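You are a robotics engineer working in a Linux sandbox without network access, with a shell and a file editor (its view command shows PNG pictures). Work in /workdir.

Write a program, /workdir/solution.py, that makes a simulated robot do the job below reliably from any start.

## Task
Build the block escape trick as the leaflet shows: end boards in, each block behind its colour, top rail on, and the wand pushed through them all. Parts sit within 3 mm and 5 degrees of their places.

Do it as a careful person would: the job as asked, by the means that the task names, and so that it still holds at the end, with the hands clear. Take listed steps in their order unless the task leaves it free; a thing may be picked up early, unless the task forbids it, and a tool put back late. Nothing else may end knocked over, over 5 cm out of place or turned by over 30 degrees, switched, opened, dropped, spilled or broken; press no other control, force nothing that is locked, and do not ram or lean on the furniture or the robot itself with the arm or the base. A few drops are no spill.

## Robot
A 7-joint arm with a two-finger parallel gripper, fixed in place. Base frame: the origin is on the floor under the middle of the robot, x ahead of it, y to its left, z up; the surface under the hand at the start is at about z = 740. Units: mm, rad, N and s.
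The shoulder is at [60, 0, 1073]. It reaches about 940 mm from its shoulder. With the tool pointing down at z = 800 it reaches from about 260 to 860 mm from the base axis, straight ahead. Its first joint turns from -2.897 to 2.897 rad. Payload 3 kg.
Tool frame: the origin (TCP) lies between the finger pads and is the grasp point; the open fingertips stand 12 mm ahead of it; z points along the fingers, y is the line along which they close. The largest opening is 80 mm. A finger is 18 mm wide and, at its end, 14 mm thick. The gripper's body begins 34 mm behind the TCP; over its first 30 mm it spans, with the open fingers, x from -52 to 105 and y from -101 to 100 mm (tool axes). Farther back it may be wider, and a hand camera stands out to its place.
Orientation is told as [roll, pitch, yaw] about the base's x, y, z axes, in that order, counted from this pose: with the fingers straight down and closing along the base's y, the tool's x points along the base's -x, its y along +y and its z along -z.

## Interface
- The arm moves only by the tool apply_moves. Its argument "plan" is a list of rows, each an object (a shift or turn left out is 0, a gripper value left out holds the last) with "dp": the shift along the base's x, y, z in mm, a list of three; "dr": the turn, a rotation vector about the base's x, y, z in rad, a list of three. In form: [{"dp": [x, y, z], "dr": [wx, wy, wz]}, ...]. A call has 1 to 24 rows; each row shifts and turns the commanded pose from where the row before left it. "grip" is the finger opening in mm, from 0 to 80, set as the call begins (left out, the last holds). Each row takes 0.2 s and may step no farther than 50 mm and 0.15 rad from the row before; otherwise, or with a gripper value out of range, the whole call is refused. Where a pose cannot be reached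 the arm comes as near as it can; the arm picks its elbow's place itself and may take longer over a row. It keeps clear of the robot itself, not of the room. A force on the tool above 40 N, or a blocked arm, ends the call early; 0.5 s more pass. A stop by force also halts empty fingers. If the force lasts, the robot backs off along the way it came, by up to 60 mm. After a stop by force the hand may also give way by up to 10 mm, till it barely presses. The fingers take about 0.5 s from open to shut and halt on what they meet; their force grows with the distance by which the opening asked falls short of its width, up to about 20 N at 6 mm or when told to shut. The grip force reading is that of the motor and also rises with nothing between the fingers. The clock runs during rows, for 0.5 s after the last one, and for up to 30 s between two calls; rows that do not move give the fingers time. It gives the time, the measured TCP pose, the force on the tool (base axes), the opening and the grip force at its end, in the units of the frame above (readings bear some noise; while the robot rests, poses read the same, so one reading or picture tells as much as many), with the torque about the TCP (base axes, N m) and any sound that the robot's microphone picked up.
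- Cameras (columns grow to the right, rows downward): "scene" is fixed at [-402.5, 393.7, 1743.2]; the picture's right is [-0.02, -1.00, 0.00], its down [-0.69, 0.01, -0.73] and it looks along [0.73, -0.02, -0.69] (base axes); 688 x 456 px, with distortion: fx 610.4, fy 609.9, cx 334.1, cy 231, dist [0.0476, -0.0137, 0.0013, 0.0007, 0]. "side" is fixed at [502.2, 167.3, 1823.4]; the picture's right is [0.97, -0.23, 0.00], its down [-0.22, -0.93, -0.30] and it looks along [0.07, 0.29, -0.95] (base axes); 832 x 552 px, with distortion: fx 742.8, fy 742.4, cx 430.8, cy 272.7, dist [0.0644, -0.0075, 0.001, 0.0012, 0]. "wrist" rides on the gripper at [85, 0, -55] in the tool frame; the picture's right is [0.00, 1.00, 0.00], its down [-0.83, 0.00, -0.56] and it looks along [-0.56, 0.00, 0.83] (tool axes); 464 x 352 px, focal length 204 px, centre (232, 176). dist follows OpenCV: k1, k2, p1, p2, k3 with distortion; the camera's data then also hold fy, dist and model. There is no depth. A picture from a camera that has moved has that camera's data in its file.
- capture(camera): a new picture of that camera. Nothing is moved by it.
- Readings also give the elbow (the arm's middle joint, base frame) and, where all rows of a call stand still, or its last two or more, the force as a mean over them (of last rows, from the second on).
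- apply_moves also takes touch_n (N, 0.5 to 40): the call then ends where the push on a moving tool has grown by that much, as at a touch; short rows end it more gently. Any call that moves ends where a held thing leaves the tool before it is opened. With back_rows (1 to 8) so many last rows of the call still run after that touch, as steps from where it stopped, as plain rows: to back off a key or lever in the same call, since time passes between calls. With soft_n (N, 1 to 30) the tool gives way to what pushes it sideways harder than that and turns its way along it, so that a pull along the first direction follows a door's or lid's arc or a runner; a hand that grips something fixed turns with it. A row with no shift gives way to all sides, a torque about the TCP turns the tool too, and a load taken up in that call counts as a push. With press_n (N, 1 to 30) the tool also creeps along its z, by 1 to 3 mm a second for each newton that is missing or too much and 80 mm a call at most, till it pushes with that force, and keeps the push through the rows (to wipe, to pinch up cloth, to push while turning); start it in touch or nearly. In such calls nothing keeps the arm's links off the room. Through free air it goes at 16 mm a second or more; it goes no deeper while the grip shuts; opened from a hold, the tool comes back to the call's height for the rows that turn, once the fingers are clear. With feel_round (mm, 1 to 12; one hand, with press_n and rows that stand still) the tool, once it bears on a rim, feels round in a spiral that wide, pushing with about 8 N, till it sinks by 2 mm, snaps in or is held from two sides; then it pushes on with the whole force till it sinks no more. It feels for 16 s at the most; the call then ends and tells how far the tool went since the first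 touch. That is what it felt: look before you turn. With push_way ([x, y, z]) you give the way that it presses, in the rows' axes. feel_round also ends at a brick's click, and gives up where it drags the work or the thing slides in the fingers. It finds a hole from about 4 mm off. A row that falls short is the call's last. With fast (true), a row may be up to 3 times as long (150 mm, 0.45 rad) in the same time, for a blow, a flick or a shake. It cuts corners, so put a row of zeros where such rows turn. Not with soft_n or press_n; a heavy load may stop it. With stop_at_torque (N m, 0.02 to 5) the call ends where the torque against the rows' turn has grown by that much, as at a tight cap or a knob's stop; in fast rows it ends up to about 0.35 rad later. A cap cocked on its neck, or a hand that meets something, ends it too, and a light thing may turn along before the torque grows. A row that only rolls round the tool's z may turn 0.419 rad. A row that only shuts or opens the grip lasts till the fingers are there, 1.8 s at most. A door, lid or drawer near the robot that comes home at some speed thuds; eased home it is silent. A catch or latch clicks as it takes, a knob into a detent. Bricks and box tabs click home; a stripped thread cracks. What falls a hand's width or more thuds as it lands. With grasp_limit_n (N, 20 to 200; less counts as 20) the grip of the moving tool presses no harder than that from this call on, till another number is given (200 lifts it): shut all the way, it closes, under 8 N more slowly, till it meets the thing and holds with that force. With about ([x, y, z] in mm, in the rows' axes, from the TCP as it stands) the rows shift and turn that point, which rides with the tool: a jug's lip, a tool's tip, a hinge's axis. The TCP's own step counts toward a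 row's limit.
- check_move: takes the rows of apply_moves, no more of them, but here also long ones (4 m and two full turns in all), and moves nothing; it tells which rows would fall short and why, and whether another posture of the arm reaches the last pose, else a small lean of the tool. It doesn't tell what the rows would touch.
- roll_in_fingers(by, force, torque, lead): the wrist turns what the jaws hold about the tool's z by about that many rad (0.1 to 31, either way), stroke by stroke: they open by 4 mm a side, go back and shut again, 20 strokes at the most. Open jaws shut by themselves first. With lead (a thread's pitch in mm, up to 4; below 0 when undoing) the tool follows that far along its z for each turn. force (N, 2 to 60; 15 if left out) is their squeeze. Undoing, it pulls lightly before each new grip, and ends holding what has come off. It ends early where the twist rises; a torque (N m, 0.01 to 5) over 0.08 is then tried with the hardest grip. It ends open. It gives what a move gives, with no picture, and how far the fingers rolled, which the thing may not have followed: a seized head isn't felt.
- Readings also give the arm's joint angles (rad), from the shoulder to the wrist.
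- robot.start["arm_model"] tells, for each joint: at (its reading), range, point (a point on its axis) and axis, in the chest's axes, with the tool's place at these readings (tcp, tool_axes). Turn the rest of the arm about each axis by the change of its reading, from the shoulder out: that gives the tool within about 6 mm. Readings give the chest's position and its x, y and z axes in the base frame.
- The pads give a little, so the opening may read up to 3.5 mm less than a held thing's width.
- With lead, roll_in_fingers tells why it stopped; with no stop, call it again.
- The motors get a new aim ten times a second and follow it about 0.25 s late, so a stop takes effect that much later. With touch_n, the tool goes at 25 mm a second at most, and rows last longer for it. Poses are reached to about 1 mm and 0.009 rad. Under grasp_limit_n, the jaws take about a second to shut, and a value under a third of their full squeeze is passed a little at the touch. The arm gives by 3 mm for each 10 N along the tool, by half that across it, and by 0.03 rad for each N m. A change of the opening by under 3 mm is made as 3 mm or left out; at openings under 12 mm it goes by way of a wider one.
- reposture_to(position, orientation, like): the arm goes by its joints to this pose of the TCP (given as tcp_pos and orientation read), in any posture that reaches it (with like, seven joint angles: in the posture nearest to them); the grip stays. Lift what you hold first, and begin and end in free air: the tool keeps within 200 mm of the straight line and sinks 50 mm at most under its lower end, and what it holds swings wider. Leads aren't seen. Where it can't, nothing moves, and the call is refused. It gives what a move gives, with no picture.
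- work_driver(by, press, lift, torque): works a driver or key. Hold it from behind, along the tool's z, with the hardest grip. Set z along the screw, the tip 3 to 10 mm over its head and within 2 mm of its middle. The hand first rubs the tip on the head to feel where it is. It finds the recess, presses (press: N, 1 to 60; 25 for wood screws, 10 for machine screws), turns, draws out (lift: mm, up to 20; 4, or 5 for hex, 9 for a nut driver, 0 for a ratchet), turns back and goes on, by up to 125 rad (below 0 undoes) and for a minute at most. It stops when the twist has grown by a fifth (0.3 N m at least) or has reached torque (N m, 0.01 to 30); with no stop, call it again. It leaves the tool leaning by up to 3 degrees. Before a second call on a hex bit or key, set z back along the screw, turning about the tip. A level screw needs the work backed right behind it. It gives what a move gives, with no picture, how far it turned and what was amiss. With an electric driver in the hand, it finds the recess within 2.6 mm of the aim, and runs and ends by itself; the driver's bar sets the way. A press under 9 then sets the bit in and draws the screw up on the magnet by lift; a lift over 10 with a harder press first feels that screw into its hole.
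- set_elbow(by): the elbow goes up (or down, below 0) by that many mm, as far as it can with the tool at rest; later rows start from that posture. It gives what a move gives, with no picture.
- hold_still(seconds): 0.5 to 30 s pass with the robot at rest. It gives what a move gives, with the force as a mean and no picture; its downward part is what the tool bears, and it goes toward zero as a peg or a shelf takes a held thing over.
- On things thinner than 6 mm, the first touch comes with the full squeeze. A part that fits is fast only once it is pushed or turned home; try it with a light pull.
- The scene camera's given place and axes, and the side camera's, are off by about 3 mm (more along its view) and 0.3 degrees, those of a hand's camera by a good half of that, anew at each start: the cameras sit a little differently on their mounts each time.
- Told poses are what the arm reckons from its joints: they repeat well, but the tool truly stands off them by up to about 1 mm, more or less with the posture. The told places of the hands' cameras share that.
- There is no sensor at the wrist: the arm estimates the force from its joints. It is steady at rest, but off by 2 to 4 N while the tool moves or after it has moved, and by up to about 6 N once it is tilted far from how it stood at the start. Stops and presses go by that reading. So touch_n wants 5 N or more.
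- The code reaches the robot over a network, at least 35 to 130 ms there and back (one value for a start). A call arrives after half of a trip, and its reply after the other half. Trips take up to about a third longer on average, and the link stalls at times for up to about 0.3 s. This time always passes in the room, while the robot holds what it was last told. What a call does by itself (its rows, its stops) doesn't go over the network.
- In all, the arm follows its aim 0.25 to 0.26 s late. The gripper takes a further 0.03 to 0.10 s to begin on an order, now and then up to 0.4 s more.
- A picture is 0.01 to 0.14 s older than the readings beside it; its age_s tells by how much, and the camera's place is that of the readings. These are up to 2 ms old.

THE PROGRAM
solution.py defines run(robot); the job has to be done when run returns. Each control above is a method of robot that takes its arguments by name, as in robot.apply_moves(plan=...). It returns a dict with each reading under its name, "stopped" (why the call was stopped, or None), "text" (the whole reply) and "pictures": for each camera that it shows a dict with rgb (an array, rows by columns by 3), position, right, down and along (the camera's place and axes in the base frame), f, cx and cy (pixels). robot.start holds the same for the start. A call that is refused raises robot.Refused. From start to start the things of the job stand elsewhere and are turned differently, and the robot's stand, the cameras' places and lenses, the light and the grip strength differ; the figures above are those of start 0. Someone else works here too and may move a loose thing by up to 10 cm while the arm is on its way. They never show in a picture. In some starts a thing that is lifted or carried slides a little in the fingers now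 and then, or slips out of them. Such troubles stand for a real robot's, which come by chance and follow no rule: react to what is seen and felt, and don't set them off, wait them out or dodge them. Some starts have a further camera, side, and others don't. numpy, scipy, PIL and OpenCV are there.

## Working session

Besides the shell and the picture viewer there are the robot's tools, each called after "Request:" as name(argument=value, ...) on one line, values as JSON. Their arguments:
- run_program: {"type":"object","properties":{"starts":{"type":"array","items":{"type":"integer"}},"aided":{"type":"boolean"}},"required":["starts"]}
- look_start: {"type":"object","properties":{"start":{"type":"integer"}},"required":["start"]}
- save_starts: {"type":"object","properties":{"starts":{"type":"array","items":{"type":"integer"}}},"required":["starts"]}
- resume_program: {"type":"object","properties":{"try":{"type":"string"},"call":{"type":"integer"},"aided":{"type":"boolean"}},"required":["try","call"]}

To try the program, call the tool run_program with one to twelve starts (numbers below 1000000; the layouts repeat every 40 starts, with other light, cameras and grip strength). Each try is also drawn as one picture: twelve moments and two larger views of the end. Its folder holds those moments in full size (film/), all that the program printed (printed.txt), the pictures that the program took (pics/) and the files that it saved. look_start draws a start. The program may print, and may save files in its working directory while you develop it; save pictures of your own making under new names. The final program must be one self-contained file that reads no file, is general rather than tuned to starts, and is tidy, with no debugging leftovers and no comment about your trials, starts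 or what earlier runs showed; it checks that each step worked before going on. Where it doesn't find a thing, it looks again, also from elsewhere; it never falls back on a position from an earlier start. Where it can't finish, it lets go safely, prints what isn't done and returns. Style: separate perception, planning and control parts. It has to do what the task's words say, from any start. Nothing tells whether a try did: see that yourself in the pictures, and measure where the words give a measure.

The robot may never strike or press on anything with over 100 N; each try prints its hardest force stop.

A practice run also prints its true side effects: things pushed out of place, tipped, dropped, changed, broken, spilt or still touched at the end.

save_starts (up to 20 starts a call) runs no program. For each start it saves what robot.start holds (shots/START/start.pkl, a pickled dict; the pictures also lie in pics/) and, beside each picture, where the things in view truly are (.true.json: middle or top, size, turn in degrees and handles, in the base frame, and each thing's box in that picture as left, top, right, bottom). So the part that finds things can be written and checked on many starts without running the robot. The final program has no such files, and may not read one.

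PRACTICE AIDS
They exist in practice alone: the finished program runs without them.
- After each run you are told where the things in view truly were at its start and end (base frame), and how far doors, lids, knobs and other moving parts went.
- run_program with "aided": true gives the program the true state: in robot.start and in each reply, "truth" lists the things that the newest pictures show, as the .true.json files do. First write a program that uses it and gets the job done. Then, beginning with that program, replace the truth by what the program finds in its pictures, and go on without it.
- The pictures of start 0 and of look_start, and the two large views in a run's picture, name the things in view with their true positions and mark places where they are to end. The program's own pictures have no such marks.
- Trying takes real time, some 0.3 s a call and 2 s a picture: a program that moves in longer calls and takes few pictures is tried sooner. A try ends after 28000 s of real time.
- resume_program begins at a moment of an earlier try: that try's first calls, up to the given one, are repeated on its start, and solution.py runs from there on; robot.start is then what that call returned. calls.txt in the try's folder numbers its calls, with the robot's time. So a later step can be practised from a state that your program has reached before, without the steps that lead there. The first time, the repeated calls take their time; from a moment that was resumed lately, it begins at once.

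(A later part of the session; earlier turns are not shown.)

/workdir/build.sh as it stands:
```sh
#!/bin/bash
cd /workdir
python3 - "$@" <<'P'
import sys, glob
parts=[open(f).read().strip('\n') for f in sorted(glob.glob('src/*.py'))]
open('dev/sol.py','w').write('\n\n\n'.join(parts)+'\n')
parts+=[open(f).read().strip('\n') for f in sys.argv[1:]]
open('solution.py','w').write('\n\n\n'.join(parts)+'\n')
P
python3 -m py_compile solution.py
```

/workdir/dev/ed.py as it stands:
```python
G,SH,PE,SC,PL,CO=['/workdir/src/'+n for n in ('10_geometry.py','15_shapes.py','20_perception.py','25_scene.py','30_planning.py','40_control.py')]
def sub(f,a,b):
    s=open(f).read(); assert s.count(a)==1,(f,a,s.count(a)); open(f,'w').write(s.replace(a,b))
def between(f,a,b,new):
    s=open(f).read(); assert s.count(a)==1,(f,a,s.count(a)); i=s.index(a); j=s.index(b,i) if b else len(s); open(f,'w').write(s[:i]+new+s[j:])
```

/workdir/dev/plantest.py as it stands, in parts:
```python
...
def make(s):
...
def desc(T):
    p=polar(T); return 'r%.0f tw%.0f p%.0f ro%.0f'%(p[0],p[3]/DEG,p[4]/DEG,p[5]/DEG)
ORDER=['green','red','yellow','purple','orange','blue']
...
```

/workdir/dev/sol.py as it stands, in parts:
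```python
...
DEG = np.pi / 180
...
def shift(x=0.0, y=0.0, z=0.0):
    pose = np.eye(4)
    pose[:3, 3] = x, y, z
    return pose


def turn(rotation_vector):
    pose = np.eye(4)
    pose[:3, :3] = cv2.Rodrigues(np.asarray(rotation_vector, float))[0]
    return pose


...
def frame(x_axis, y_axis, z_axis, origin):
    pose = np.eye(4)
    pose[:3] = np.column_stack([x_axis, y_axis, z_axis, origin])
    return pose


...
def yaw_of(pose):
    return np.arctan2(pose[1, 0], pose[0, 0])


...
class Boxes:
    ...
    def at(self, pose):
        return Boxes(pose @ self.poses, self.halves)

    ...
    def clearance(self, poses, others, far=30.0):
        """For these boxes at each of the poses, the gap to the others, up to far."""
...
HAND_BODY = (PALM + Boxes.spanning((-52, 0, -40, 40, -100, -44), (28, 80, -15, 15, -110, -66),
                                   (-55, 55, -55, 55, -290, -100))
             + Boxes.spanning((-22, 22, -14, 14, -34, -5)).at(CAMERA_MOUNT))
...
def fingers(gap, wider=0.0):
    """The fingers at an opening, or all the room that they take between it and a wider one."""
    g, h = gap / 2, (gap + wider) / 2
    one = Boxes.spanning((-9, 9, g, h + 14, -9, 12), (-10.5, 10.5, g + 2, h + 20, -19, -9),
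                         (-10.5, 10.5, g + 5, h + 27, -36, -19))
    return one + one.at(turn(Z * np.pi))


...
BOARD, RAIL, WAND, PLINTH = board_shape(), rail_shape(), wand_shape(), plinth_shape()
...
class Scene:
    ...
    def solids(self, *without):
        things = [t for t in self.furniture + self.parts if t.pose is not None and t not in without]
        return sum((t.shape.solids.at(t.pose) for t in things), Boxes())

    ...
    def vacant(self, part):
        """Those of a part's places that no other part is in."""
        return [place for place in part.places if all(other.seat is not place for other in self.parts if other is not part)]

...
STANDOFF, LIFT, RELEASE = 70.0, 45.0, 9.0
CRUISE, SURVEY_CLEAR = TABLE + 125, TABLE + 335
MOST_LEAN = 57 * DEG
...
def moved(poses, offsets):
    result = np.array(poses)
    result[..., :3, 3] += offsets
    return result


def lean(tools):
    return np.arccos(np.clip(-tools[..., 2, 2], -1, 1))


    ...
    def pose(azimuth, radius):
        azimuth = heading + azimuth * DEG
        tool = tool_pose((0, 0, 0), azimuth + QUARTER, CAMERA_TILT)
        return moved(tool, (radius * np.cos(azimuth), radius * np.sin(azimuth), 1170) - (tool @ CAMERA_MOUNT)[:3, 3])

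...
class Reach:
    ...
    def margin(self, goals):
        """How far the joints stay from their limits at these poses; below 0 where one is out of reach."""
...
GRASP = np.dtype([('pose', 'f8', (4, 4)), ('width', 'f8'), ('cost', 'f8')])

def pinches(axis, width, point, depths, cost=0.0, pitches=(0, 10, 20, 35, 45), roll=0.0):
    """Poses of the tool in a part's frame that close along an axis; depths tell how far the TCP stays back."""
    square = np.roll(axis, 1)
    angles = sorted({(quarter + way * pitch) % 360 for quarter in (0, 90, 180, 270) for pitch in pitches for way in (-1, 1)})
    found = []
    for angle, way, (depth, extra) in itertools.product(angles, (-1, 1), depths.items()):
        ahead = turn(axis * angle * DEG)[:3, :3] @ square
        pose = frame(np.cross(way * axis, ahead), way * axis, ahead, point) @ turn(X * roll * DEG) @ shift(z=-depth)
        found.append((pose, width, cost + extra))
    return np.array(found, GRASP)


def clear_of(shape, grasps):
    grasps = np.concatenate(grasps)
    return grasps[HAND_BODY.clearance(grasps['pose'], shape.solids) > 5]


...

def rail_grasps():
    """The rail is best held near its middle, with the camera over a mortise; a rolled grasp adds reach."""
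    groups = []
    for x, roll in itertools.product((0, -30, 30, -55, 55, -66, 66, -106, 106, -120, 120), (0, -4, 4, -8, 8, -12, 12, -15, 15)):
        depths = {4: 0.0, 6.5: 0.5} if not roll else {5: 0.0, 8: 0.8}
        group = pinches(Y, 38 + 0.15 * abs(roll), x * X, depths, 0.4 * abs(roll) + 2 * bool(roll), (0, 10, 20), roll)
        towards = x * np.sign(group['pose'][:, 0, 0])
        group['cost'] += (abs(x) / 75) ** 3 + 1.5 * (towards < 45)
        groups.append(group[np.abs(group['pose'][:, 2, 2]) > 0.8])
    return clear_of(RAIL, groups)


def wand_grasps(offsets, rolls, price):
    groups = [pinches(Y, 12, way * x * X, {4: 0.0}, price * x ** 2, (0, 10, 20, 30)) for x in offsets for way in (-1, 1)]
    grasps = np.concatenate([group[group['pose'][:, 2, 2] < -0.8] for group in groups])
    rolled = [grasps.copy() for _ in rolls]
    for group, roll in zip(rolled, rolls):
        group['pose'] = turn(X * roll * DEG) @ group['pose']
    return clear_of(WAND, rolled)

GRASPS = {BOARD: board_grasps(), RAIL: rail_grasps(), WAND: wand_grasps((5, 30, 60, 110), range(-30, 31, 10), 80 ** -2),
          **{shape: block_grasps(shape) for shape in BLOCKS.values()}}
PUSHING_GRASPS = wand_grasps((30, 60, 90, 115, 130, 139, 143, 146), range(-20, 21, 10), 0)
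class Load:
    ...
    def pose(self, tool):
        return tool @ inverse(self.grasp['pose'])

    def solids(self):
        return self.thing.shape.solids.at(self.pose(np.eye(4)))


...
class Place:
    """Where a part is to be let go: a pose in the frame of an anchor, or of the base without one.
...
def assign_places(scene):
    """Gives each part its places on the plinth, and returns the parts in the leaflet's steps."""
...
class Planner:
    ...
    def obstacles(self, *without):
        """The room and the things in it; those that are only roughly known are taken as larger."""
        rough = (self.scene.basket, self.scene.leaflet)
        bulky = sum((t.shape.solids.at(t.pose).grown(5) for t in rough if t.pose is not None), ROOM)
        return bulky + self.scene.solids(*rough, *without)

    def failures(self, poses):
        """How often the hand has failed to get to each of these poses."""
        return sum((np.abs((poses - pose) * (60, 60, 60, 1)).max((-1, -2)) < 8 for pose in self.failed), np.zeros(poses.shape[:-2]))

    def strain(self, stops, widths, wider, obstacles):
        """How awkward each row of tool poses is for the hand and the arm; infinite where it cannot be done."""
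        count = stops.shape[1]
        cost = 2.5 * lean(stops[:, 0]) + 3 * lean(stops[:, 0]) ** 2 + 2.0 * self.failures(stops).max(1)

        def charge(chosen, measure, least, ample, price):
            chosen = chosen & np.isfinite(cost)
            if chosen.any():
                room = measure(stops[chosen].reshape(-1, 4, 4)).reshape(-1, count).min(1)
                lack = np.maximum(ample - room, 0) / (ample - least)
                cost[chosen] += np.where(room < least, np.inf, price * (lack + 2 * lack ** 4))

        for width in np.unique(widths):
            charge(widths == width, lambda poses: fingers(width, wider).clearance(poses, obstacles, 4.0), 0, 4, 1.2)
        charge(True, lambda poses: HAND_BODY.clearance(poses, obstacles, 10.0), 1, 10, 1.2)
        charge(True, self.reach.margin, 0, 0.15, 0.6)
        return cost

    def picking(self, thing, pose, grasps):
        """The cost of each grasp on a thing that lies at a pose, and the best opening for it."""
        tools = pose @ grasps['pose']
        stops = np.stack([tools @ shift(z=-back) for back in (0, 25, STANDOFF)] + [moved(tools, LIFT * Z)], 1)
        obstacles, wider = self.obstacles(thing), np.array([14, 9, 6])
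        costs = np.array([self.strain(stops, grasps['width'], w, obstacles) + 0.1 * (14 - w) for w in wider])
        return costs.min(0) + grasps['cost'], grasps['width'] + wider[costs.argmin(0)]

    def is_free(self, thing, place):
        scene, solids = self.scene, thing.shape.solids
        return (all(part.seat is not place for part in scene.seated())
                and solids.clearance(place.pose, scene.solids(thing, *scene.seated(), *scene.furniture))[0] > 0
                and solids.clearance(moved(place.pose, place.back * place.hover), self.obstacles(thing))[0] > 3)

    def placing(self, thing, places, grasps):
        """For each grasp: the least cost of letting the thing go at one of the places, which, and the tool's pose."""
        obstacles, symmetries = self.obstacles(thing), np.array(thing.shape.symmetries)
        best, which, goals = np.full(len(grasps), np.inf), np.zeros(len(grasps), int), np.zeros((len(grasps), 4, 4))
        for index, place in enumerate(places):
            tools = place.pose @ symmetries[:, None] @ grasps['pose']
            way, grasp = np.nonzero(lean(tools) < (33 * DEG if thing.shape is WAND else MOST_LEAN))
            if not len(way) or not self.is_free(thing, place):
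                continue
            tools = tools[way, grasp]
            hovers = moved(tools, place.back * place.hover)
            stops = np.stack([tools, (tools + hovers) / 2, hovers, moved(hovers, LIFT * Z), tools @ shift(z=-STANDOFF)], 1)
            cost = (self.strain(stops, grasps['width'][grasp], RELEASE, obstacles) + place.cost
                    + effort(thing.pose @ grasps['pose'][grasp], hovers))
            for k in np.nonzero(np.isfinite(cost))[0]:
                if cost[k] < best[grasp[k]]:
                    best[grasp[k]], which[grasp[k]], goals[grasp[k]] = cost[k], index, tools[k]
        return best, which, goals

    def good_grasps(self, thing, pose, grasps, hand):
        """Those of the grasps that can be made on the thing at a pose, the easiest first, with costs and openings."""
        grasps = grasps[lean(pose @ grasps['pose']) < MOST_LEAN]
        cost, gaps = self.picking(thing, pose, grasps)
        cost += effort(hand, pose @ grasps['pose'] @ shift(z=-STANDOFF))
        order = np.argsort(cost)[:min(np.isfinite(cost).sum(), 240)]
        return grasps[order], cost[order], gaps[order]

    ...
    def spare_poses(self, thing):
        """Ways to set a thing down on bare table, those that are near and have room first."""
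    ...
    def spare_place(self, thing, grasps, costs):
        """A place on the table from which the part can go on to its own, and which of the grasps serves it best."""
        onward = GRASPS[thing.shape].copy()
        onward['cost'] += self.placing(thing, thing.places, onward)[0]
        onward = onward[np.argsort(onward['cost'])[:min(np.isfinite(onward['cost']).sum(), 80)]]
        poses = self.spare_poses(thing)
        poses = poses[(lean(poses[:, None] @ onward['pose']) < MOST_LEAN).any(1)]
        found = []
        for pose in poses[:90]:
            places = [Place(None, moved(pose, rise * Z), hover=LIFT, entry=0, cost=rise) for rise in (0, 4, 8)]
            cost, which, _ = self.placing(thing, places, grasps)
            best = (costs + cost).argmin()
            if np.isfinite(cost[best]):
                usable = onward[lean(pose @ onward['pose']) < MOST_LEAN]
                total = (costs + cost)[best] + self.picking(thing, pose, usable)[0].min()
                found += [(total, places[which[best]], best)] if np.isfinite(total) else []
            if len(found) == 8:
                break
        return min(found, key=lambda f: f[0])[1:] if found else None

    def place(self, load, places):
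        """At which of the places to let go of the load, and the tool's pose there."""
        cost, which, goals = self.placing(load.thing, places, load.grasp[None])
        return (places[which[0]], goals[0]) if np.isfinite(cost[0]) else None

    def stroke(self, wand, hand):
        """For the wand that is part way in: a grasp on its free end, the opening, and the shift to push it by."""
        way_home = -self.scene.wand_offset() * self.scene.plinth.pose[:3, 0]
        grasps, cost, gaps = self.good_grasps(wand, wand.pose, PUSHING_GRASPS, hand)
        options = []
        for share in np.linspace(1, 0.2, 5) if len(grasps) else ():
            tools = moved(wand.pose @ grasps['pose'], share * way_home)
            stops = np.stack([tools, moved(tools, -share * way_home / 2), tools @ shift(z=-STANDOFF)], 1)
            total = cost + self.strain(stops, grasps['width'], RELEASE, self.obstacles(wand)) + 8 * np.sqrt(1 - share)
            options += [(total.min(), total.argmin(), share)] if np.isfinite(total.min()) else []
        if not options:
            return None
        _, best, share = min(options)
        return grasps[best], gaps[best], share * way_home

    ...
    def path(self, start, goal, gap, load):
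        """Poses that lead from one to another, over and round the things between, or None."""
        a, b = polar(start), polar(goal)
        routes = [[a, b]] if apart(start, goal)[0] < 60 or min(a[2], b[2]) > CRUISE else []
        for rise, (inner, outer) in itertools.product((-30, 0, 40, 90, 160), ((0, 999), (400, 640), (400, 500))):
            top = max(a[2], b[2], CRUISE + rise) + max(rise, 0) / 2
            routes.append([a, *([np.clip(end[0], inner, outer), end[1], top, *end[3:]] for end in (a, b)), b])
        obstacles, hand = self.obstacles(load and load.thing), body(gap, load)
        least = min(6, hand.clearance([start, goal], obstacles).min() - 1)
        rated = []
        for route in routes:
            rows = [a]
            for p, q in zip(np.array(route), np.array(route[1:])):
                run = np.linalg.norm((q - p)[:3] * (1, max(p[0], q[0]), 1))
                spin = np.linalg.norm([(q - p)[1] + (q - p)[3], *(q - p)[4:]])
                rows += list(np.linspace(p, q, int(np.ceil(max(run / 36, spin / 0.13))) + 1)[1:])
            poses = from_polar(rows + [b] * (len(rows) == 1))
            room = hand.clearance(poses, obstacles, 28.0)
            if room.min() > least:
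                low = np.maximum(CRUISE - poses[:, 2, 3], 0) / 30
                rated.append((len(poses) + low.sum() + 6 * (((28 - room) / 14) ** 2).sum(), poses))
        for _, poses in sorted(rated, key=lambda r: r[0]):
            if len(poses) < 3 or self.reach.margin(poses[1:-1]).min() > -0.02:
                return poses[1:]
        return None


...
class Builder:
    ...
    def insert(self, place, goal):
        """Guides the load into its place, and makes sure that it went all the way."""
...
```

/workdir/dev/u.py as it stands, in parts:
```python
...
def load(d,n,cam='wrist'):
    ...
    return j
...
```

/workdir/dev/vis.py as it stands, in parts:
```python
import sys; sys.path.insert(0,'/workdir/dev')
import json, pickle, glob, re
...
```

View /workdir/runs/012_start22/film.png

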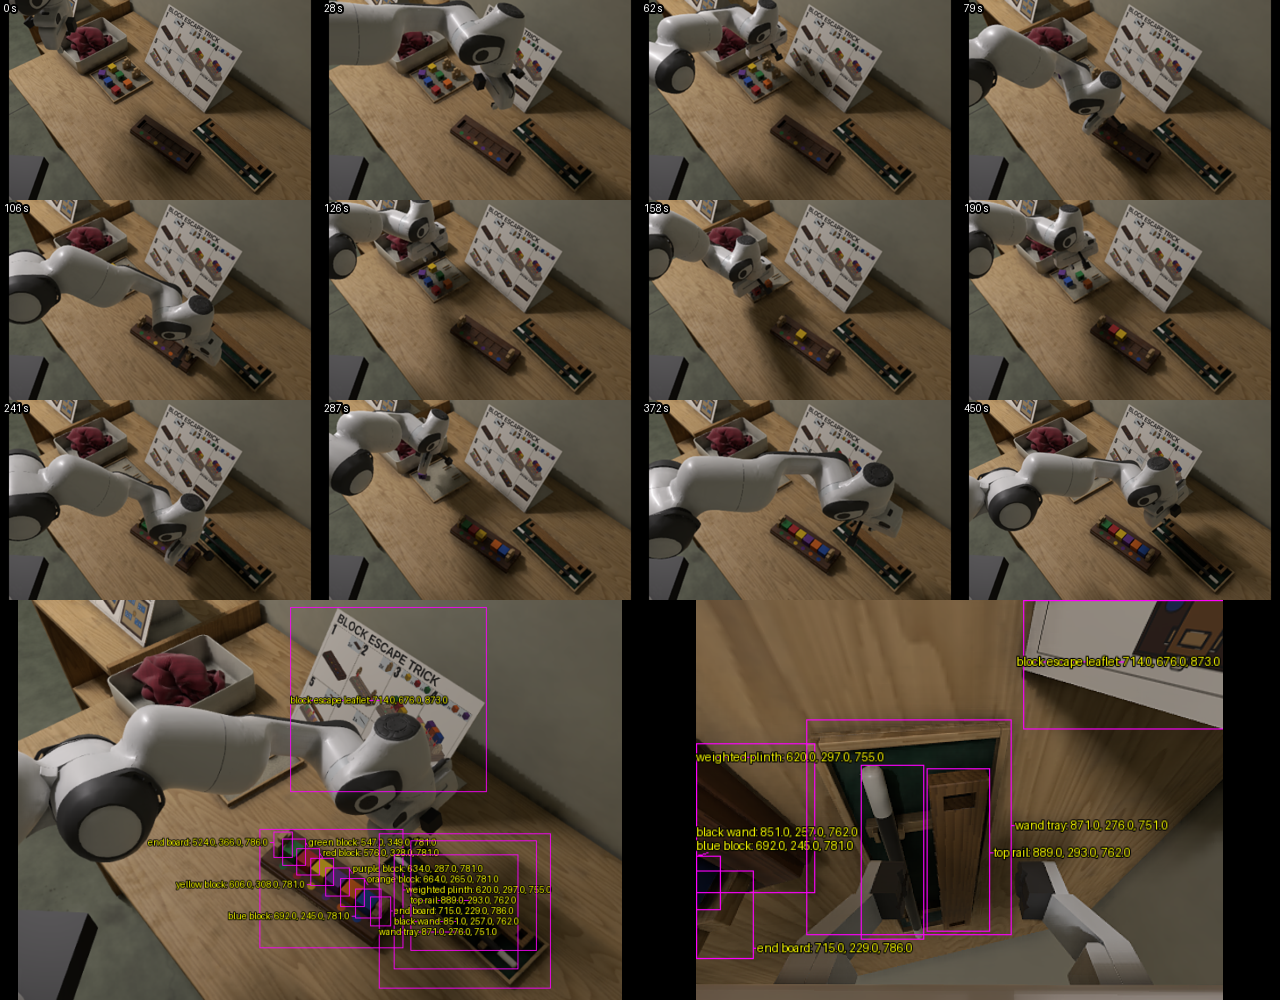

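```bash
cd /workdir; cat > /tmp/e1.py <<'E'
import sys; sys.path.insert(0,'/workdir/dev')
from ed import *
between(PL,'def pinches(','def clear_of','''def pinches(axis, width, point, depths, cost=0.0, pitches=(0, 10, 20, 35, 45)):
    """Poses of the tool in a part's frame that close along an axis; depths tell how far the TCP stays back."""
    square = np.roll(axis, 1)
    angles = sorted({(quarter + way * pitch) % 360 for quarter in (0, 90, 180, 270) for pitch in pitches for way in (-1, 1)})
    found = []
    for angle, way, (depth, extra) in itertools.product(angles, (-1, 1), depths.items()):
        ahead = turn(axis * angle * DEG)[:3, :3] @ square
        found.append((frame(np.cross(way * axis, ahead), way * axis, ahead, point) @ shift(z=-depth), width, cost + extra))
    return np.array(found, GRASP)


def rolled(grasps, roll):
    """The grasps, turned about the part's length by so many degrees."""
    grasps = grasps.copy()
    grasps['pose'] = turn(X * roll * DEG) @ grasps['pose']
    return grasps


''')
between(PL,'def rail_grasps(','GRASPS = {BOARD','''def rail_grasps():
    """The rail is best held near its middle, with the camera over a mortise; a grasp across its edges adds reach."""
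    groups = []
    for x, roll in itertools.product((0, -30, 30, -50, 50, -64, 64, -108, 108, -120, 120), (0, -5, 5, -10, 10, -14, 14)):
        depths = {4: 0.0, 6.5: 0.5} if not roll else {5: 0.0, 8: 0.8}
        group = pinches(Y, 38 + 0.15 * abs(roll), x * X, depths, 0.4 * abs(roll) + 2 * bool(roll), (0, 10, 20, 30, 40))
        towards = x * np.sign(group['pose'][:, 0, 0])
        group['cost'] += (abs(x) / 66) ** 3 + 1.5 * (towards < 45)
        groups.append(rolled(group[np.abs(group['pose'][:, 2, 2]) > 0.75], roll))
    return clear_of(RAIL, groups)


def wand_grasps(offsets, rolls, price):
    groups = [pinches(Y, 12, way * x * X, {4: 0.0}, price * x ** 2, (0, 10, 20, 30)) for x in offsets for way in (-1, 1)]
    return clear_of(WAND, [rolled(group[group['pose'][:, 2, 2] < -0.8], roll) for group in groups for roll in rolls])


''')
between(PL,'    def strain(','    def is_free','''    def strain(self, stops, widths, wider, obstacles):
        """How awkward each row of tool poses is, with the fingers wider by each of some amounts; infinite if it cannot be."""
        base = 2.5 * lean(stops[:, 0]) + 3 * lean(stops[:, 0]) ** 2 + 2.0 * self.failures(stops).max(1)
        cost = np.tile(base, (len(wider), 1))

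        def charge(rows, chosen, measure, least, ample, price):
            chosen = chosen & np.isfinite(rows).any(0)
            if chosen.any():
                room = measure(stops[chosen].reshape(-1, 4, 4)).reshape(-1, stops.shape[1]).min(1)
                lack = np.maximum(ample - room, 0) / (ample - least)
                rows[:, chosen] += np.where(room < least, np.inf, price * (lack + 2 * lack ** 4))

        for (k, extra), width in itertools.product(enumerate(wider), np.unique(widths)):
            charge(cost[k:k + 1], widths == width, lambda poses: fingers(width, extra).clearance(poses, obstacles, 4.0), 0, 4, 1.2)
        charge(cost, True, lambda poses: HAND_BODY.clearance(poses, obstacles, 10.0), 1, 10, 1.2)
        charge(cost, True, self.reach.margin, 0, 0.15, 0.6)
        return cost

    def picking(self, thing, pose, grasps):
        """The cost of each grasp on a thing that lies at a pose, and the best opening for it."""
        tools, wider = pose @ grasps['pose'], np.array([14, 9, 6])
        stops = np.stack([tools @ shift(z=-back) for back in (0, 25, STANDOFF)] + [moved(tools, LIFT * Z)], 1)
        costs = self.strain(stops, grasps['width'], wider, self.obstacles(thing)) + 0.1 * (14 - wider[:, None])
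        return costs.min(0) + grasps['cost'], grasps['width'] + wider[costs.argmin(0)]

''')
sub(PL,"self.strain(stops, grasps['width'][grasp], RELEASE, obstacles) + place.cost","self.strain(stops, grasps['width'][grasp], [RELEASE], obstacles)[0] + place.cost")
sub(PL,"self.strain(stops, grasps['width'], RELEASE, self.obstacles(wand)) +","self.strain(stops, grasps['width'], [RELEASE], self.obstacles(wand))[0] +")
between(PL,'        for rise, (inner, outer) in','        obstacles, hand = ','''        for rise, radii, steep in itertools.product((-30, 0, 40, 90, 160), ((0, 999), (400, 640), (400, 500)), (0, 70)):
            top = max(a[2], b[2], CRUISE + rise) + max(rise, 0) / 2
            out, back = ([end, [*end[:2], min(end[2] + steep, top), *end[3:]], [np.clip(end[0], *radii), end[1], top, *end[3:]]]
                         for end in (a, b))
            routes.append(out + back[::-1])
''')
E
python3 /tmp/e1.py && ./build.sh dev/hook.py; cd dev; python3 -c "
from vis import *
print(len(GRASPS[RAIL]),len(GRASPS[WAND]),len(PUSHING_GRASPS))"; python3 plantest.py 22 0 26 20 14 23 | grep -E "^[0-9]|rail|wand|None|NO"
```

```text
4264 700 1030
22
  top rail: NO GRASP
  wand           w12 gap18 at[-6. -1.  4.] pick r830 tw112 p10 ro-10 place r582 tw102 p10 ro0 -153 paths 8 22 t=0.4
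     wand stroke gap26 at[-147.    0.    4.] r570 tw88 p10 ro0 to -0 path 6
0
  top rail      SPARE w40 gap46 at[-108.   -2.    8.] pick r833 tw-73 p-0 ro14 place r606 tw-53 p-0 ro14 705 paths 16 11 t=3.8
  top rail       w38 gap52 at[50.  0.  4.] pick r644 tw-49 p0 ro0 place r534 tw17 p0 ro0 0 paths 5 15 t=0.5
  wand           w12 gap18 at[-30.  -1.   4.] pick r814 tw-67 p-0 ro10 place r410 tw23 p-0 ro20 153 paths 16 20 t=0.5
     wand stroke gap26 at[143.   1.   4.] r309 tw31 p0 ro10 to 31 path 6
     wand stroke gap26 at[146.   0.   4.] r415 tw23 p0 ro0 to 0 path 2
26
  top rail       w40 gap46 at[-67.  -1.   7.] pick r839 tw-73 p-20 ro11 place r543 tw3 p-20 ro11 0 paths 16 16 t=0.3
  wand           w12 gap18 at[-6. -1.  4.] pick r818 tw-66 p-10 ro10 place r452 tw7 p-10 ro10 153 paths 15 22 t=0.5
     wand stroke gap26 at[143.   1.   4.] r317 tw12 p0 ro10 to 31 path 6
     wand stroke gap26 at[146.   0.   4.] r434 tw9 p0 ro0 to 0 path 2
20
  top rail       w40 gap46 at[-50.  -2.   8.] pick r821 tw-76 p-0 ro14 place r559 tw-39 p-0 ro14 0 paths 35 15 t=0.3
  wand           w12 gap26 at[-60.   0.   4.] pick r773 tw-76 p-0 ro0 place r465 tw-49 p-0 ro-10 -123 paths 13 27 t=0.8
     wand stroke gap26 at[-147.    0.    4.] r413 tw-58 p-10 ro0 to 0 path 5
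14
  top rail       w38 gap52 at[-0.  0.  6.] pick r786 tw-60 p-0 ro0 place r510 tw14 p-0 ro0 0 paths 15 16 t=0.4
  wand           w12 gap26 at[5. 1. 4.] pick r746 tw-58 p-0 ro-10 place r341 tw22 p-0 ro30 -183 paths 15 20 t=0.6
     wand stroke gap26 at[-30.  -1.   4.] r309 tw24 p-0 ro10 to -146 path 3
     wand stroke gap26 at[-60.  -1.   4.] r315 tw23 p-0 ro10 to -117 path 1
     wand stroke gap26 at[-146.   -1.    4.] r264 tw29 p-0 ro20 to -23 path 5
     wand stroke gap26 at[-147.   -1.    4.] r348 tw19 p-10 ro10 to -9 path 2
     wand stroke gap26 at[-146.    0.    4.] r362 tw20 p-0 ro0 to -0 path 2
23
  top rail       w38 gap52 at[-50.   0.   6.] pick r764 tw-79 p-0 ro0 place r501 tw-1 p-0 ro0 0 paths 15 16 t=0.4
  wand           w12 gap26 at[5. 1. 4.] pick r729 tw-74 p-0 ro-10 place r373 tw-2 p-0 ro-30 183 paths 15 25 t=0.9
     wand stroke gap26 at[59.  0.  4.] r309 tw-2 p10 ro0 to 146 path 7
     wand stroke gap26 at[114.   0.   4.] r291 tw-2 p10 ro0 to 88 path 2
     wand stroke gap26 at[139.  -1.   4.] r324 tw-2 p0 ro-10 to 35 path 2
     wand stroke gap26 at[146.   0.   4.] r370 tw-2 p0 ro0 to 0 path 2
```

```bash
cd /workdir/dev; cat > t17.py <<'E'
from plantest import *
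for s in (22,0):
    sc,pl,hand=make(s); t=sc.rail; G=GRASPS[RAIL]; tools=t.pose@G['pose']; ok=lean(tools)<MOST_LEAN; G=G[ok]; tools=tools[ok]
    pl.reach.low[3]=0.6
    ob=pl.obstacles(t); st=np.stack([tools @ shift(z=-back) for back in (0, 25, STANDOFF)] + [moved(tools, LIFT * Z)], 1)
    m=pl.reach.margin(st.reshape(-1,4,4)).reshape(-1,4); hb=HAND_BODY.clearance(st.reshape(-1,4,4),ob).reshape(-1,4).min(1)
    print(s,'rail-wand',RAIL.solids.clearance(t.pose,sc.wand.shape.solids.at(sc.wand.pose)),sc.rail.pose[:3,3],yaw_of(t.pose)/DEG,yaw_of(sc.wand_tray.pose)/DEG)
    for k in np.argsort(-m[:,0])[:400]:
        if m[k].min()<0: continue
        f=fingers(G['width'][k],6).clearance(st[k],ob).min()
        if hb[k]>-8 and f>-1.5: print(G['pose'][k,:3,3].round(),desc(tools[k]),'reach',m[k].round(2),'body %.1f fingers %.1f'%(hb[k],f))
E
python3 t17.py | head -70
```

```text
22 rail-wand [24.58] [889. 292. 762.] -48.0 -48.0
[-123.   -2.    7.] r838 tw100 p19 ro-15 reach [0.25 0.38 0.55 0.34] body 9.1 fingers -1.3
[-123.   -2.    7.] r838 tw-80 p-19 ro15 reach [0.24 0.37 0.34 0.34] body 9.1 fingers -1.3
[-124.   -2.    7.] r838 tw97 p29 ro-16 reach [0.22 0.36 0.53 0.33] body -4.1 fingers -1.3
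[-121.   -2.    8.] r838 tw103 p10 ro-14 reach [0.21 0.36 0.53 0.31] body 21.2 fingers -0.2
[-121.   -2.    8.] r838 tw-77 p-10 ro14 reach [0.21 0.36 0.53 0.31] body 21.2 fingers -0.2
[-111.   -2.    7.] r841 tw101 p19 ro-15 reach [0.21 0.36 0.53 0.31] body 13.4 fingers -1.3
[-111.   -2.    7.] r841 tw-79 p-19 ro15 reach [0.21 0.36 0.36 0.31] body 13.4 fingers -1.3
[-121.   -1.    5.] r839 tw103 p10 ro-14 reach [0.19 0.34 0.52 0.3 ] body 18.2 fingers -1.3
[-124.   -2.    7.] r838 tw-83 p-29 ro16 reach [0.19 0.15 0.11 0.2 ] body -4.1 fingers -1.3
[-121.   -1.    5.] r839 tw-77 p-10 ro14 reach [0.19 0.34 0.52 0.29] body 18.2 fingers -1.3
[-112.   -2.    7.] r841 tw98 p29 ro-16 reach [0.19 0.34 0.51 0.3 ] body 5.0 fingers -1.3
[-112.   -2.    7.] r841 tw-82 p-29 ro16 reach [0.19 0.17 0.13 0.22] body 5.0 fingers -1.3
[-109.   -2.    8.] r841 tw103 p10 ro-14 reach [0.16 0.32 0.5  0.27] body 20.1 fingers -0.2
[-109.   -2.    8.] r841 tw-77 p-10 ro14 reach [0.16 0.32 0.5  0.27] body 20.1 fingers -0.2
[-109.   -1.    5.] r842 tw103 p10 ro-14 reach [0.14 0.31 0.49 0.26] body 17.1 fingers -1.3
[-109.   -1.    5.] r842 tw-77 p-10 ro14 reach [0.14 0.31 0.49 0.25] body 17.1 fingers -1.3
[-120.   -2.    8.] r838 tw105 p0 ro-14 reach [0.09 0.26 0.44 0.21] body 18.9 fingers 0.9
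[-120.   -2.    8.] r838 tw-75 p-0 ro14 reach [0.08 0.26 0.44 0.21] body 18.9 fingers 0.9
[-123.   -1.    7.] r838 tw101 p20 ro-11 reach [0.05 0.24 0.41 0.2 ] body 4.9 fingers 1.1
[-120.   -1.    5.] r839 tw105 p0 ro-14 reach [0.05 0.24 0.43 0.2 ] body 18.9 fingers -0.6
[-120.   -1.    5.] r839 tw-75 p-0 ro14 reach [0.05 0.24 0.43 0.19] body 18.9 fingers -0.6
[-123.   -1.    7.] r838 tw-79 p-20 ro11 reach [0.05 0.23 0.4  0.19] body 4.9 fingers 1.1
[-122.   -1.    5.] r839 tw101 p20 ro-11 reach [0.02 0.22 0.41 0.18] body 4.9 fingers -0.3
[-122.   -1.    5.] r839 tw-79 p-20 ro11 reach [0.01 0.22 0.4  0.18] body 4.9 fingers -0.3
0 rail-wand [25.2] [871. 320. 762.] -45.0 -45.0
[-123.   -2.    7.] r829 tw-79 p-19 ro15 reach [0.36 0.36 0.33 0.4 ] body 0.1 fingers -0.7
[-123.   -2.    7.] r829 tw101 p19 ro-15 reach [0.36 0.47 0.56 0.44] body 0.1 fingers -0.7
[-121.   -2.    8.] r829 tw-77 p-10 ro14 reach [0.34 0.45 0.56 0.41] body 4.4 fingers 0.3
[-124.   -2.    7.] r829 tw98 p29 ro-16 reach [0.34 0.45 0.6  0.42] body -4.9 fingers -0.7
[-121.   -2.    8.] r829 tw103 p10 ro-14 reach [0.33 0.45 0.56 0.41] body 4.4 fingers 0.3
[-111.   -2.    7.] r832 tw-79 p-19 ro15 reach [0.33 0.38 0.36 0.41] body -0.0 fingers -0.7
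[-111.   -2.    7.] r832 tw101 p19 ro-15 reach [0.33 0.45 0.56 0.41] body -0.0 fingers -0.7
[-121.   -1.    5.] r830 tw-77 p-10 ro14 reach [0.32 0.44 0.56 0.4 ] body 2.5 fingers -1.2
[-121.   -1.    5.] r830 tw103 p10 ro-14 reach [0.32 0.44 0.56 0.4 ] body 2.5 fingers -1.2
[-112.   -2.    7.] r832 tw98 p29 ro-16 reach [0.31 0.43 0.59 0.4 ] body -5.0 fingers -0.7
[-109.   -2.    8.] r833 tw-76 p-10 ro14 reach [0.3  0.42 0.57 0.38] body 4.3 fingers 0.3
[-109.   -2.    8.] r833 tw104 p10 ro-14 reach [0.3  0.42 0.57 0.38] body 4.3 fingers 0.3
[-109.   -1.    5.] r833 tw-76 p-10 ro14 reach [0.28 0.41 0.57 0.37] body 2.3 fingers -1.2
[-109.   -1.    5.] r833 tw104 p10 ro-14 reach [0.28 0.41 0.57 0.37] body 2.3 fingers -1.2
[-120.   -2.    8.] r830 tw-74 p-0 ro14 reach [0.25 0.37 0.52 0.33] body 7.4 fingers 1.4
[-120.   -2.    8.] r830 tw106 p0 ro-14 reach [0.24 0.37 0.52 0.33] body 7.4 fingers 1.4
[-123.   -1.    7.] r829 tw-78 p-20 ro11 reach [0.24 0.36 0.4  0.33] body -6.1 fingers 1.6
[-123.   -1.    7.] r829 tw102 p20 ro-11 reach [0.23 0.35 0.5  0.32] body -6.1 fingers 1.6
[-120.   -1.    5.] r830 tw-74 p-0 ro14 reach [0.23 0.36 0.51 0.32] body 5.5 fingers -0.2
[-120.   -1.    5.] r830 tw106 p0 ro-14 reach [0.22 0.35 0.51 0.32] body 5.5 fingers -0.2
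[-122.   -1.    5.] r830 tw-78 p-20 ro11 reach [0.22 0.34 0.4  0.31] body -7.8 fingers 0.1
[-122.   -1.    5.] r830 tw102 p20 ro-11 reach [0.21 0.34 0.5  0.31] body -7.8 fingers 0.1
[-111.   -1.    7.] r833 tw-77 p-20 ro11 reach [0.2  0.33 0.42 0.3 ] body -6.2 fingers 1.6
[-111.   -1.    7.] r833 tw103 p20 ro-11 reach [0.19 0.33 0.49 0.29] body -6.2 fingers 1.6
[-108.   -2.    8.] r833 tw-73 p-0 ro14 reach [0.19 0.33 0.49 0.29] body 7.3 fingers 1.4
[-108.   -2.    8.] r833 tw107 p0 ro-14 reach [0.19 0.32 0.48 0.28] body 7.3 fingers 1.4
[-68.  -2.   7.] r845 tw-79 p-29 ro16 reach [0.18 0.23 0.18 0.29] body -5.4 fingers -0.7
[-121.   -1.    8.] r830 tw-76 p-10 ro10 reach [0.18 0.31 0.46 0.28] body -2.1 fingers 3.0
[-112.   -2.    7.] r832 tw-82 p-29 ro16 reach [0.18 0.15 0.11 0.2 ] body -5.0 fingers -0.7
[-68.  -2.   7.] r845 tw101 p29 ro-16 reach [0.18 0.34 0.53 0.3 ] body -5.4 fingers -0.7
[-121.   -1.    8.] r830 tw104 p10 ro-10 reach [0.18 0.31 0.46 0.28] body -2.1 fingers 3.0
[-67.  -2.   7.] r846 tw-76 p-19 ro15 reach [0.18 0.34 0.44 0.29] body -0.5 fingers -0.7
[-110.   -1.    5.] r833 tw-77 p-20 ro11 reach [0.18 0.32 0.42 0.28] body -7.9 fingers 0.1
[-67.  -2.   7.] r846 tw104 p19 ro-15 reach [0.17 0.34 0.53 0.29] body -0.5 fingers -0.7
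[-110.   -1.    5.] r833 tw103 p20 ro-11 reach [0.17 0.31 0.48 0.28] body -7.9 fingers 0.1
[-108.   -1.    5.] r834 tw-73 p-0 ro14 reach [0.17 0.31 0.48 0.27] body 5.4 fingers -0.2
[-108.   -1.    5.] r834 tw107 p0 ro-14 reach [0.17 0.31 0.48 0.27] body 5.4 fingers -0.2
[-121.   -1.    5.] r830 tw-76 p-10 ro10 reach [0.16 0.3  0.46 0.27] body -3.9 fingers 1.3
[-121.   -1.    5.] r830 tw104 p10 ro-10 reach [0.16 0.3  0.45 0.26] body -3.9 fingers 1.3
[-124.   -2.    7.] r829 tw-82 p-29 ro16 reach [0.16 0.13 0.09 0.18] body -4.9 fingers -0.7
[-109.   -1.    8.] r833 tw-75 p-10 ro10 reach [0.12 0.27 0.44 0.24] body -2.2 fingers 3.0
[-54.  -2.   7.] r850 tw-78 p-29 ro16 reach [0.12 0.26 0.21 0.26] body -5.6 fingers -0.7
[-109.   -1.    8.] r833 tw105 p10 ro-10 reach [0.12 0.27 0.43 0.23] body -2.2 fingers 3.0
[-54.  -2.   7.] r850 tw102 p29 ro-16 reach [0.12 0.3  0.5  0.25] body -5.6 fingers -0.7
```

```bash
cd /workdir/dev; cat > t18.py <<'E'
from plantest import *
sc,pl,hand=make(22); sc.dot_colours=lambda:ORDER; assign_places(sc)
for t in sc.parts[:-2]: t.seat=sc.vacant(t)[0]; t.pose=t.seat.pose
t=sc.rail
for w in (0,1):
    if w: sc.wand.pose=None
    g,c,gap=pl.good_grasps(t,t.pose,GRASPS[RAIL],hand)
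    print(len(g)); 
    for k in range(min(len(g),8)): print(g['pose'][k,:3,3].round(),desc(t.pose@g['pose'][k]),c[k].round(1),gap[k])
    if len(g):
        print('direct',pl.placing(t,t.places,g)[0])
        P=pl.spare_poses(t); print(len(P))
        for rise in (0,4,8,12): print(rise,[np.isfinite(pl.placing(t,[Place(None,moved(p,rise*Z),LIFT,0)],g)[0]).sum() for p in P[:90:6]])
        print(pl.spare_place(t,g,c))
E
python3 t18.py
```

```text
0
8
[-109.   -2.    8.] r841 tw-77 p-10 ro14 16.8 46.1
[-121.   -2.    8.] r838 tw-77 p-10 ro14 18.0 46.1
[-109.   -2.    8.] r841 tw103 p10 ro-14 18.6 46.1
[-111.   -2.    7.] r841 tw-79 p-19 ro15 18.6 46.1
[-121.   -2.    8.] r838 tw103 p10 ro-14 19.7 46.1
[-123.   -2.    7.] r838 tw-80 p-19 ro15 20.2 46.1
[-111.   -2.    7.] r841 tw101 p19 ro-15 20.4 46.1
[-123.   -2.    7.] r838 tw100 p19 ro-15 22.0 46.1
direct [inf inf inf inf inf inf inf inf]
4464
0 [np.int64(0), np.int64(0), np.int64(0), np.int64(0), np.int64(0), np.int64(0), np.int64(0), np.int64(0), np.int64(0), np.int64(0), np.int64(0), np.int64(0), np.int64(0), np.int64(0), np.int64(0)]
4 [np.int64(0), np.int64(0), np.int64(0), np.int64(0), np.int64(0), np.int64(0), np.int64(0), np.int64(0), np.int64(0), np.int64(0), np.int64(0), np.int64(0), np.int64(0), np.int64(0), np.int64(0)]
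8 [np.int64(0), np.int64(0), np.int64(0), np.int64(0), np.int64(0), np.int64(0), np.int64(0), np.int64(0), np.int64(0), np.int64(0), np.int64(0), np.int64(0), np.int64(0), np.int64(0), np.int64(0)]
12 [np.int64(0), np.int64(0), np.int64(0), np.int64(4), np.int64(0), np.int64(8), np.int64(0), np.int64(0), np.int64(0), np.int64(0), np.int64(0), np.int64(4), np.int64(4), np.int64(0), np.int64(4)]
None
```

```bash
cd /workdir; cat > /tmp/e1.py <<'E'
import sys; sys.path.insert(0,'/workdir/dev')
from ed import *
sub(PL,"""    for x, roll in itertools.product((0, -30, 30, -50, 50, -64, 64, -108, 108, -120, 120), (0, -5, 5, -10, 10, -14, 14)):
""","""    for x, roll in itertools.product(both_ways(0, 30, 50, 64, 108, 120), both_ways(0, 4, 8, 11, 13, 15)):
""")
sub(PL,"(0, 10, 20, 30, 40))","(0, 10, 20, 30))")
sub(PL,"def pinches(","""def both_ways(*amounts):
    return sorted({way * amount for amount in amounts for way in (-1, 1)})


def pinches(""")
sub(PL,"sorted({(quarter + way * pitch) % 360 for quarter in (0, 90, 180, 270) for pitch in pitches for way in (-1, 1)})","sorted({(quarter + pitch) % 360 for quarter in (0, 90, 180, 270) for pitch in both_ways(*pitches)})")
sub(PL,"[pinches(Y, 12, way * x * X, {4: 0.0}, price * x ** 2, (0, 10, 20, 30)) for x in offsets for way in (-1, 1)]","[pinches(Y, 12, x * X, {4: 0.0}, price * x ** 2, (0, 10, 20, 30)) for x in both_ways(*offsets)]")
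sub(PL,"for rise in (0, 4, 8)]","for rise in (0, 4, 8, 12)]")
E
python3 /tmp/e1.py && ./build.sh dev/hook.py; cd dev;  python3 plantest.py 22 0 26 20 | grep -E "^[0-9]|rail|wand|None|NO"
```

```text
22
  top rail      SPARE w40 gap46 at[-121.   -2.    8.] pick r838 tw-77 p-10 ro13 place r529 tw7 p-10 ro13 705 paths 29 17 t=5.6
  top rail       w38 gap52 at[-50.   0.   4.] pick r600 tw8 p-0 ro0 place r614 tw-68 p-0 ro0 0 paths 5 11 t=0.9
  wand           w12 gap18 at[-6. -1.  4.] pick r830 tw-68 p-10 ro10 place r582 tw-78 p-10 ro-0 -153 paths 10 22 t=0.5
     wand stroke gap26 at[-147.    0.    4.] r570 tw-92 p-10 ro0 to -0 path 6
0
  top rail      SPARE w40 gap46 at[-108.   -2.    8.] pick r833 tw-73 p-0 ro13 place r654 tw-82 p-0 ro13 705 paths 16 9 t=5.7
  top rail       w38 gap52 at[50.  0.  4.] pick r666 tw-78 p0 ro0 place r534 tw17 p0 ro0 0 paths 5 18 t=0.7
  wand           w12 gap18 at[-30.  -1.   4.] pick r814 tw-67 p-0 ro10 place r410 tw23 p-0 ro20 153 paths 16 20 t=0.5
     wand stroke gap26 at[143.   1.   4.] r309 tw31 p0 ro10 to 31 path 6
     wand stroke gap26 at[146.   0.   4.] r415 tw23 p0 ro0 to 0 path 2
26
  top rail       w40 gap46 at[-65.  -2.   8.] pick r839 tw-72 p-10 ro13 place r544 tw5 p-10 ro13 0 paths 16 16 t=0.5
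  wand           w12 gap18 at[-6. -1.  4.] pick r818 tw-66 p-10 ro10 place r452 tw7 p-10 ro10 153 paths 15 22 t=0.6
     wand stroke gap26 at[143.   1.   4.] r317 tw12 p0 ro10 to 31 path 6
     wand stroke gap26 at[146.   0.   4.] r434 tw9 p0 ro0 to 0 path 2
20
  top rail       w40 gap46 at[-50.  -2.   8.] pick r821 tw-76 p-0 ro13 place r560 tw-39 p-0 ro13 0 paths 35 15 t=0.4
  wand           w12 gap26 at[-60.   0.   4.] pick r773 tw-76 p-0 ro0 place r465 tw-49 p-0 ro-10 -123 paths 13 27 t=1.1
     wand stroke gap26 at[-147.    0.    4.] r413 tw-58 p-10 ro0 to 0 path 5
```

```bash
cd /workdir; grep -h "did not go in" runs/012_start23/hook.txt runs/012_start22/hook.txt | cut -c1-200 | head; cat dev/base.py | head -40; grep -n -E "^(5[0-9]|6[0-9]) " runs/012_start23/calls.txt | head -3; python3 - <<'E'
import pickle
L=pickle.load(open('/workdir/runs/012_start23/log.pkl','rb'))
for e in L['events']:
    if e['kind']=='miss': print(e['name'],e['call'],e['misses'])
E
```

```text
[131s c70 p18] SETBACK in insert : the yellow block did not go in felt [-0.6  0.1 -6.4] [-0.1 -0.2 -0.1] [-0.3, 0.3, 0.5] gap 31.8
[218s c125 p29] SETBACK in insert : the green block did not go in felt [ 0.2  0.4 -6.3] [-0.3 -0.1 -0. ] [0.5, -0.8, 0.6] gap 31.7
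[279s c162 p36] SETBACK in insert : the orange block did not go in felt [-0.1 -0.2 -5.8] [-0.2 -0.5  0. ] [-0.1, -1.0, -0.9] gap 31.7
[320s c188 p40] SETBACK in insert : the purple block did not go in felt [ 0.7  1.1 -6.8] [0.2 0.  0. ] [-0.7, -0.2, 0.3] gap 31.7
[330s c195 p41] SETBACK in insert : the purple block did not go in felt [-0.1  0.4 -6.6] [0. 0. 0.] [-0.1, -0.8, 1.6] gap 31.7
[339s c202 p42] SETBACK in insert : the purple block did not go in felt [ 0.1 -0.8 -7.3] [0.  0.1 0.1] [0.5, 0.0, 3.6] gap 31.7
[109s c52 p15] SETBACK in insert : the end board did not go in felt [  0.1   0.  -13.4] [-0.1 -0.1  0. ] [-1.1, 0.5, -0.2] gap 11.8
[175s c91 p22] SETBACK in insert : the red block did not go in felt [-1.2  0.2 -6. ] [ 0.2 -0.  -0.1] [-1.7, 1.0, 1.6] gap 31.7
[236s c127 p29] SETBACK in insert : the blue block did not go in felt [-0.4  0.1 -5.7] [-0.2 -0.3  0. ] [0.2, 0.9, -1.0] gap 31.6
[244s c133 p30] SETBACK in insert : the blue block did not go in felt [ 0.   0.3 -6.2] [-0.   0.1  0. ] [-1.1, 0.6, -1.3] gap 31.6
import numpy as np, pickle, os
from scipy.spatial.transform import Rotation as Rot
R0=np.diag([-1.,1,-1])
def tool(yaw,pitch=0,roll=0):
    return Rot.from_euler('ZYX',[yaw,pitch,roll],degrees=True).as_matrix()@R0
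class A:
    def __init__(s,robot):
        s.r=robot; s.last=robot.start; s.sync()
    def meas(s): return np.array(s.last['tcp_pos']), Rot.from_euler('xyz',s.last['orientation']).as_matrix()@R0
    def sync(s): s.p,s.R=s.meas()
    def go(s,p,R=None,step=45,tail=0,say=True,**k):
        R=s.R if R is None else R
        p=np.array(p,float); d=p-s.p; w=Rot.from_matrix(R@s.R.T).as_rotvec()
        n=int(max(np.linalg.norm(d)/step,np.linalg.norm(w)/0.14))+1
        rows=[{'dp':(d/n).tolist(),'dr':(w/n).tolist()}]*n+[{'dp':[0,0,0]}]*tail
        s.p=p; s.R=R
        while rows:
            s.last=s.r.apply_moves(plan=rows[:24],**k); rows=rows[24:]
            if s.last['stopped'] or 'out of reach' in s.last['text']:
                if not s.last['stopped']: print('   SHORT',[l for l in s.last['text'].split('\n') if 'reach' in l])
                s.sync(); break
        m,M=s.meas()
        if say: print('go',np.round(p,1),'err',np.round(m-p,1),np.round(Rot.from_matrix(M@R.T).as_rotvec(),3),s.last['stopped'],s.last['force'],s.last['finger_gap'],s.last['grip_force'],s.last['clock'])
    def grip(s,g,n=3,**k):
        s.last=s.r.apply_moves(plan=[{'dp':[0,0,0]}]*n,grip=g,**k); print('grip',g,s.last['finger_gap'],s.last['grip_force'],s.last['force'],s.last['stopped'],s.last['clock'])
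50:50 94.3 s apply_moves
51:51 96.5 s apply_moves
52:52 97.7 s apply_moves
yellow block 70 0
green block 125 0
orange block 162 0
purple block 188 0
purple block 195 1
purple block 202 2
```

```bash
cd /workdir; cat > solution.py <<'E'
def run(robot):
    s=robot.start; print(s['tcp_pos'],s['orientation'],s['force'],s['clock'])
    r=robot.apply_moves(plan=[{'dp':[0,0,0]}]*2,press_n=6,feel_round=3,push_way=[0,0,-1])
    print(r['text']); print(r['stopped'])
    r=robot.apply_moves(plan=[{'dp':[0,0,0]}]*2)
    print(r['tcp_pos'],r['orientation'],r['force'],r['clock'])
    r=robot.apply_moves(plan=[{'dp':[0,0,0]}]*3,grip=41)
    print(r['tcp_pos'],r['orientation'],r['force'],r['clock'])
    r=robot.apply_moves(plan=[{'dp':[0,0,20]}]*3)
    robot.capture(camera='wrist')
E
```

```text
(no output)
```

Request:
resume_program(try="012_start23", call=69)

```text
start 23: the program ran to its end; ended at 139 s after 5 calls; force stops 0; side effects: none; picture: runs/013_start23/film.png
truly, at the start (base frame, mm): weighted plinth middle [406.0, 429.0, 755.0], turned -130.0 degrees; green block middle [244.0, 702.0, 762.0], turned -44.0 degrees; red block middle [239.0, 601.0, 762.0], turned -42.0 degrees; yellow block middle [193.0, 744.0, 762.0], turned -123.0 degrees; purple block middle [152.0, 695.0, 762.0], turned -39.0 degrees; orange block middle [285.0, 671.0, 762.0], turned 163.0 degrees; blue block middle [203.0, 653.0, 762.0], turned 51.0 degrees; end board middle [255.0, 780.0, 774.0], turned -39.0 degrees; end board middle [317.0, 729.0, 774.0], turned -39.0 degrees; top rail middle [730.0, 390.0, 762.0], turned -45.0 degrees; black wand middle [694.0, 355.0, 762.0], turned -45.0 degrees; wand tray middle [714.0, 375.0, 751.0], turned -45.0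 degrees; block escape leaflet middle [614.0, 727.0, 873.0], turned -43.0 degrees; block tray middle [245.0, 704.0, 746.0], turned -39.0 degrees
truly, at the end (base frame, mm): weighted plinth middle [406.0, 429.0, 755.0], turned -130.0 degrees; green block middle [243.0, 703.0, 762.0], turned -44.0 degrees; red block middle [239.0, 601.0, 762.0], turned -42.0 degrees; yellow block middle [417.0, 443.0, 781.0], turned -130.0 degrees; purple block middle [152.0, 695.0, 762.0], turned -39.0 degrees; orange block middle [285.0, 671.0, 762.0], turned 163.0 degrees; blue block middle [203.0, 653.0, 762.0], turned 51.0 degrees; end board middle [482.0, 519.0, 786.0], turned -130.0 degrees; end board middle [330.0, 339.0, 786.0], turned -130.0 degrees; top rail middle [730.0, 390.0, 762.0], turned -45.0 degrees; black wand middle [694.0, 355.0, 762.0], turned -45.0 degrees; wand tray middle [714.0, 375.0, 751.0], turned -45.0 degrees; block tray middle [244.0, 704.0, 746.0], turned -39.0 degrees; block escape leaflet middle [614.0, 727.0, 873.0], turned -43.0 degrees
[417.0, 443.3, 790.5] [0.002, -0.002, 2.445] [-0.3, 0.3, 0.5] 129.4
clock: 135.0
tcp_pos: [417.1, 443.2, 786.5]
orientation: [0.002, 0.0, 2.454]
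force: [0.0, 0.5, -0.4]
mean force: [1.04, -0.95, 4.7]
moment: [-0.11, -0.05, -0.02]
finger_gap: 31.8
grip_force: 32.7
joint angles: [0.935, 0.548, -0.04, 2.128, 0.045, 0.468, -1.593]
elbow: [201.9, 187.1, 1300.0]
joints allow a turn about the tool's z of: [4.363, -2.793]
the tool went since the first touch: [0.1, -0.1, 0.1]
chest position: [0.0, 0.0, 1073.1]
chest axes: [[1.0, 0.0, 0.0], [0.0, 1.0, 0.0], [0.0, 0.0, 1.0]]
stopped in row 2: it sank and bears again, or is held from two sides; the commanded pose is now the measured one
stopped in row 2: it sank and bears again, or is held from two sides; the commanded pose is now the measured one
[417.1, 443.4, 786.5] [0.0, 0.0, 2.454] [0.3, 0.5, 0.0] 136.1
[417.1, 443.4, 786.5] [0.0, 0.0, 2.454] [0.2, 0.4, -0.1] 137.3
```

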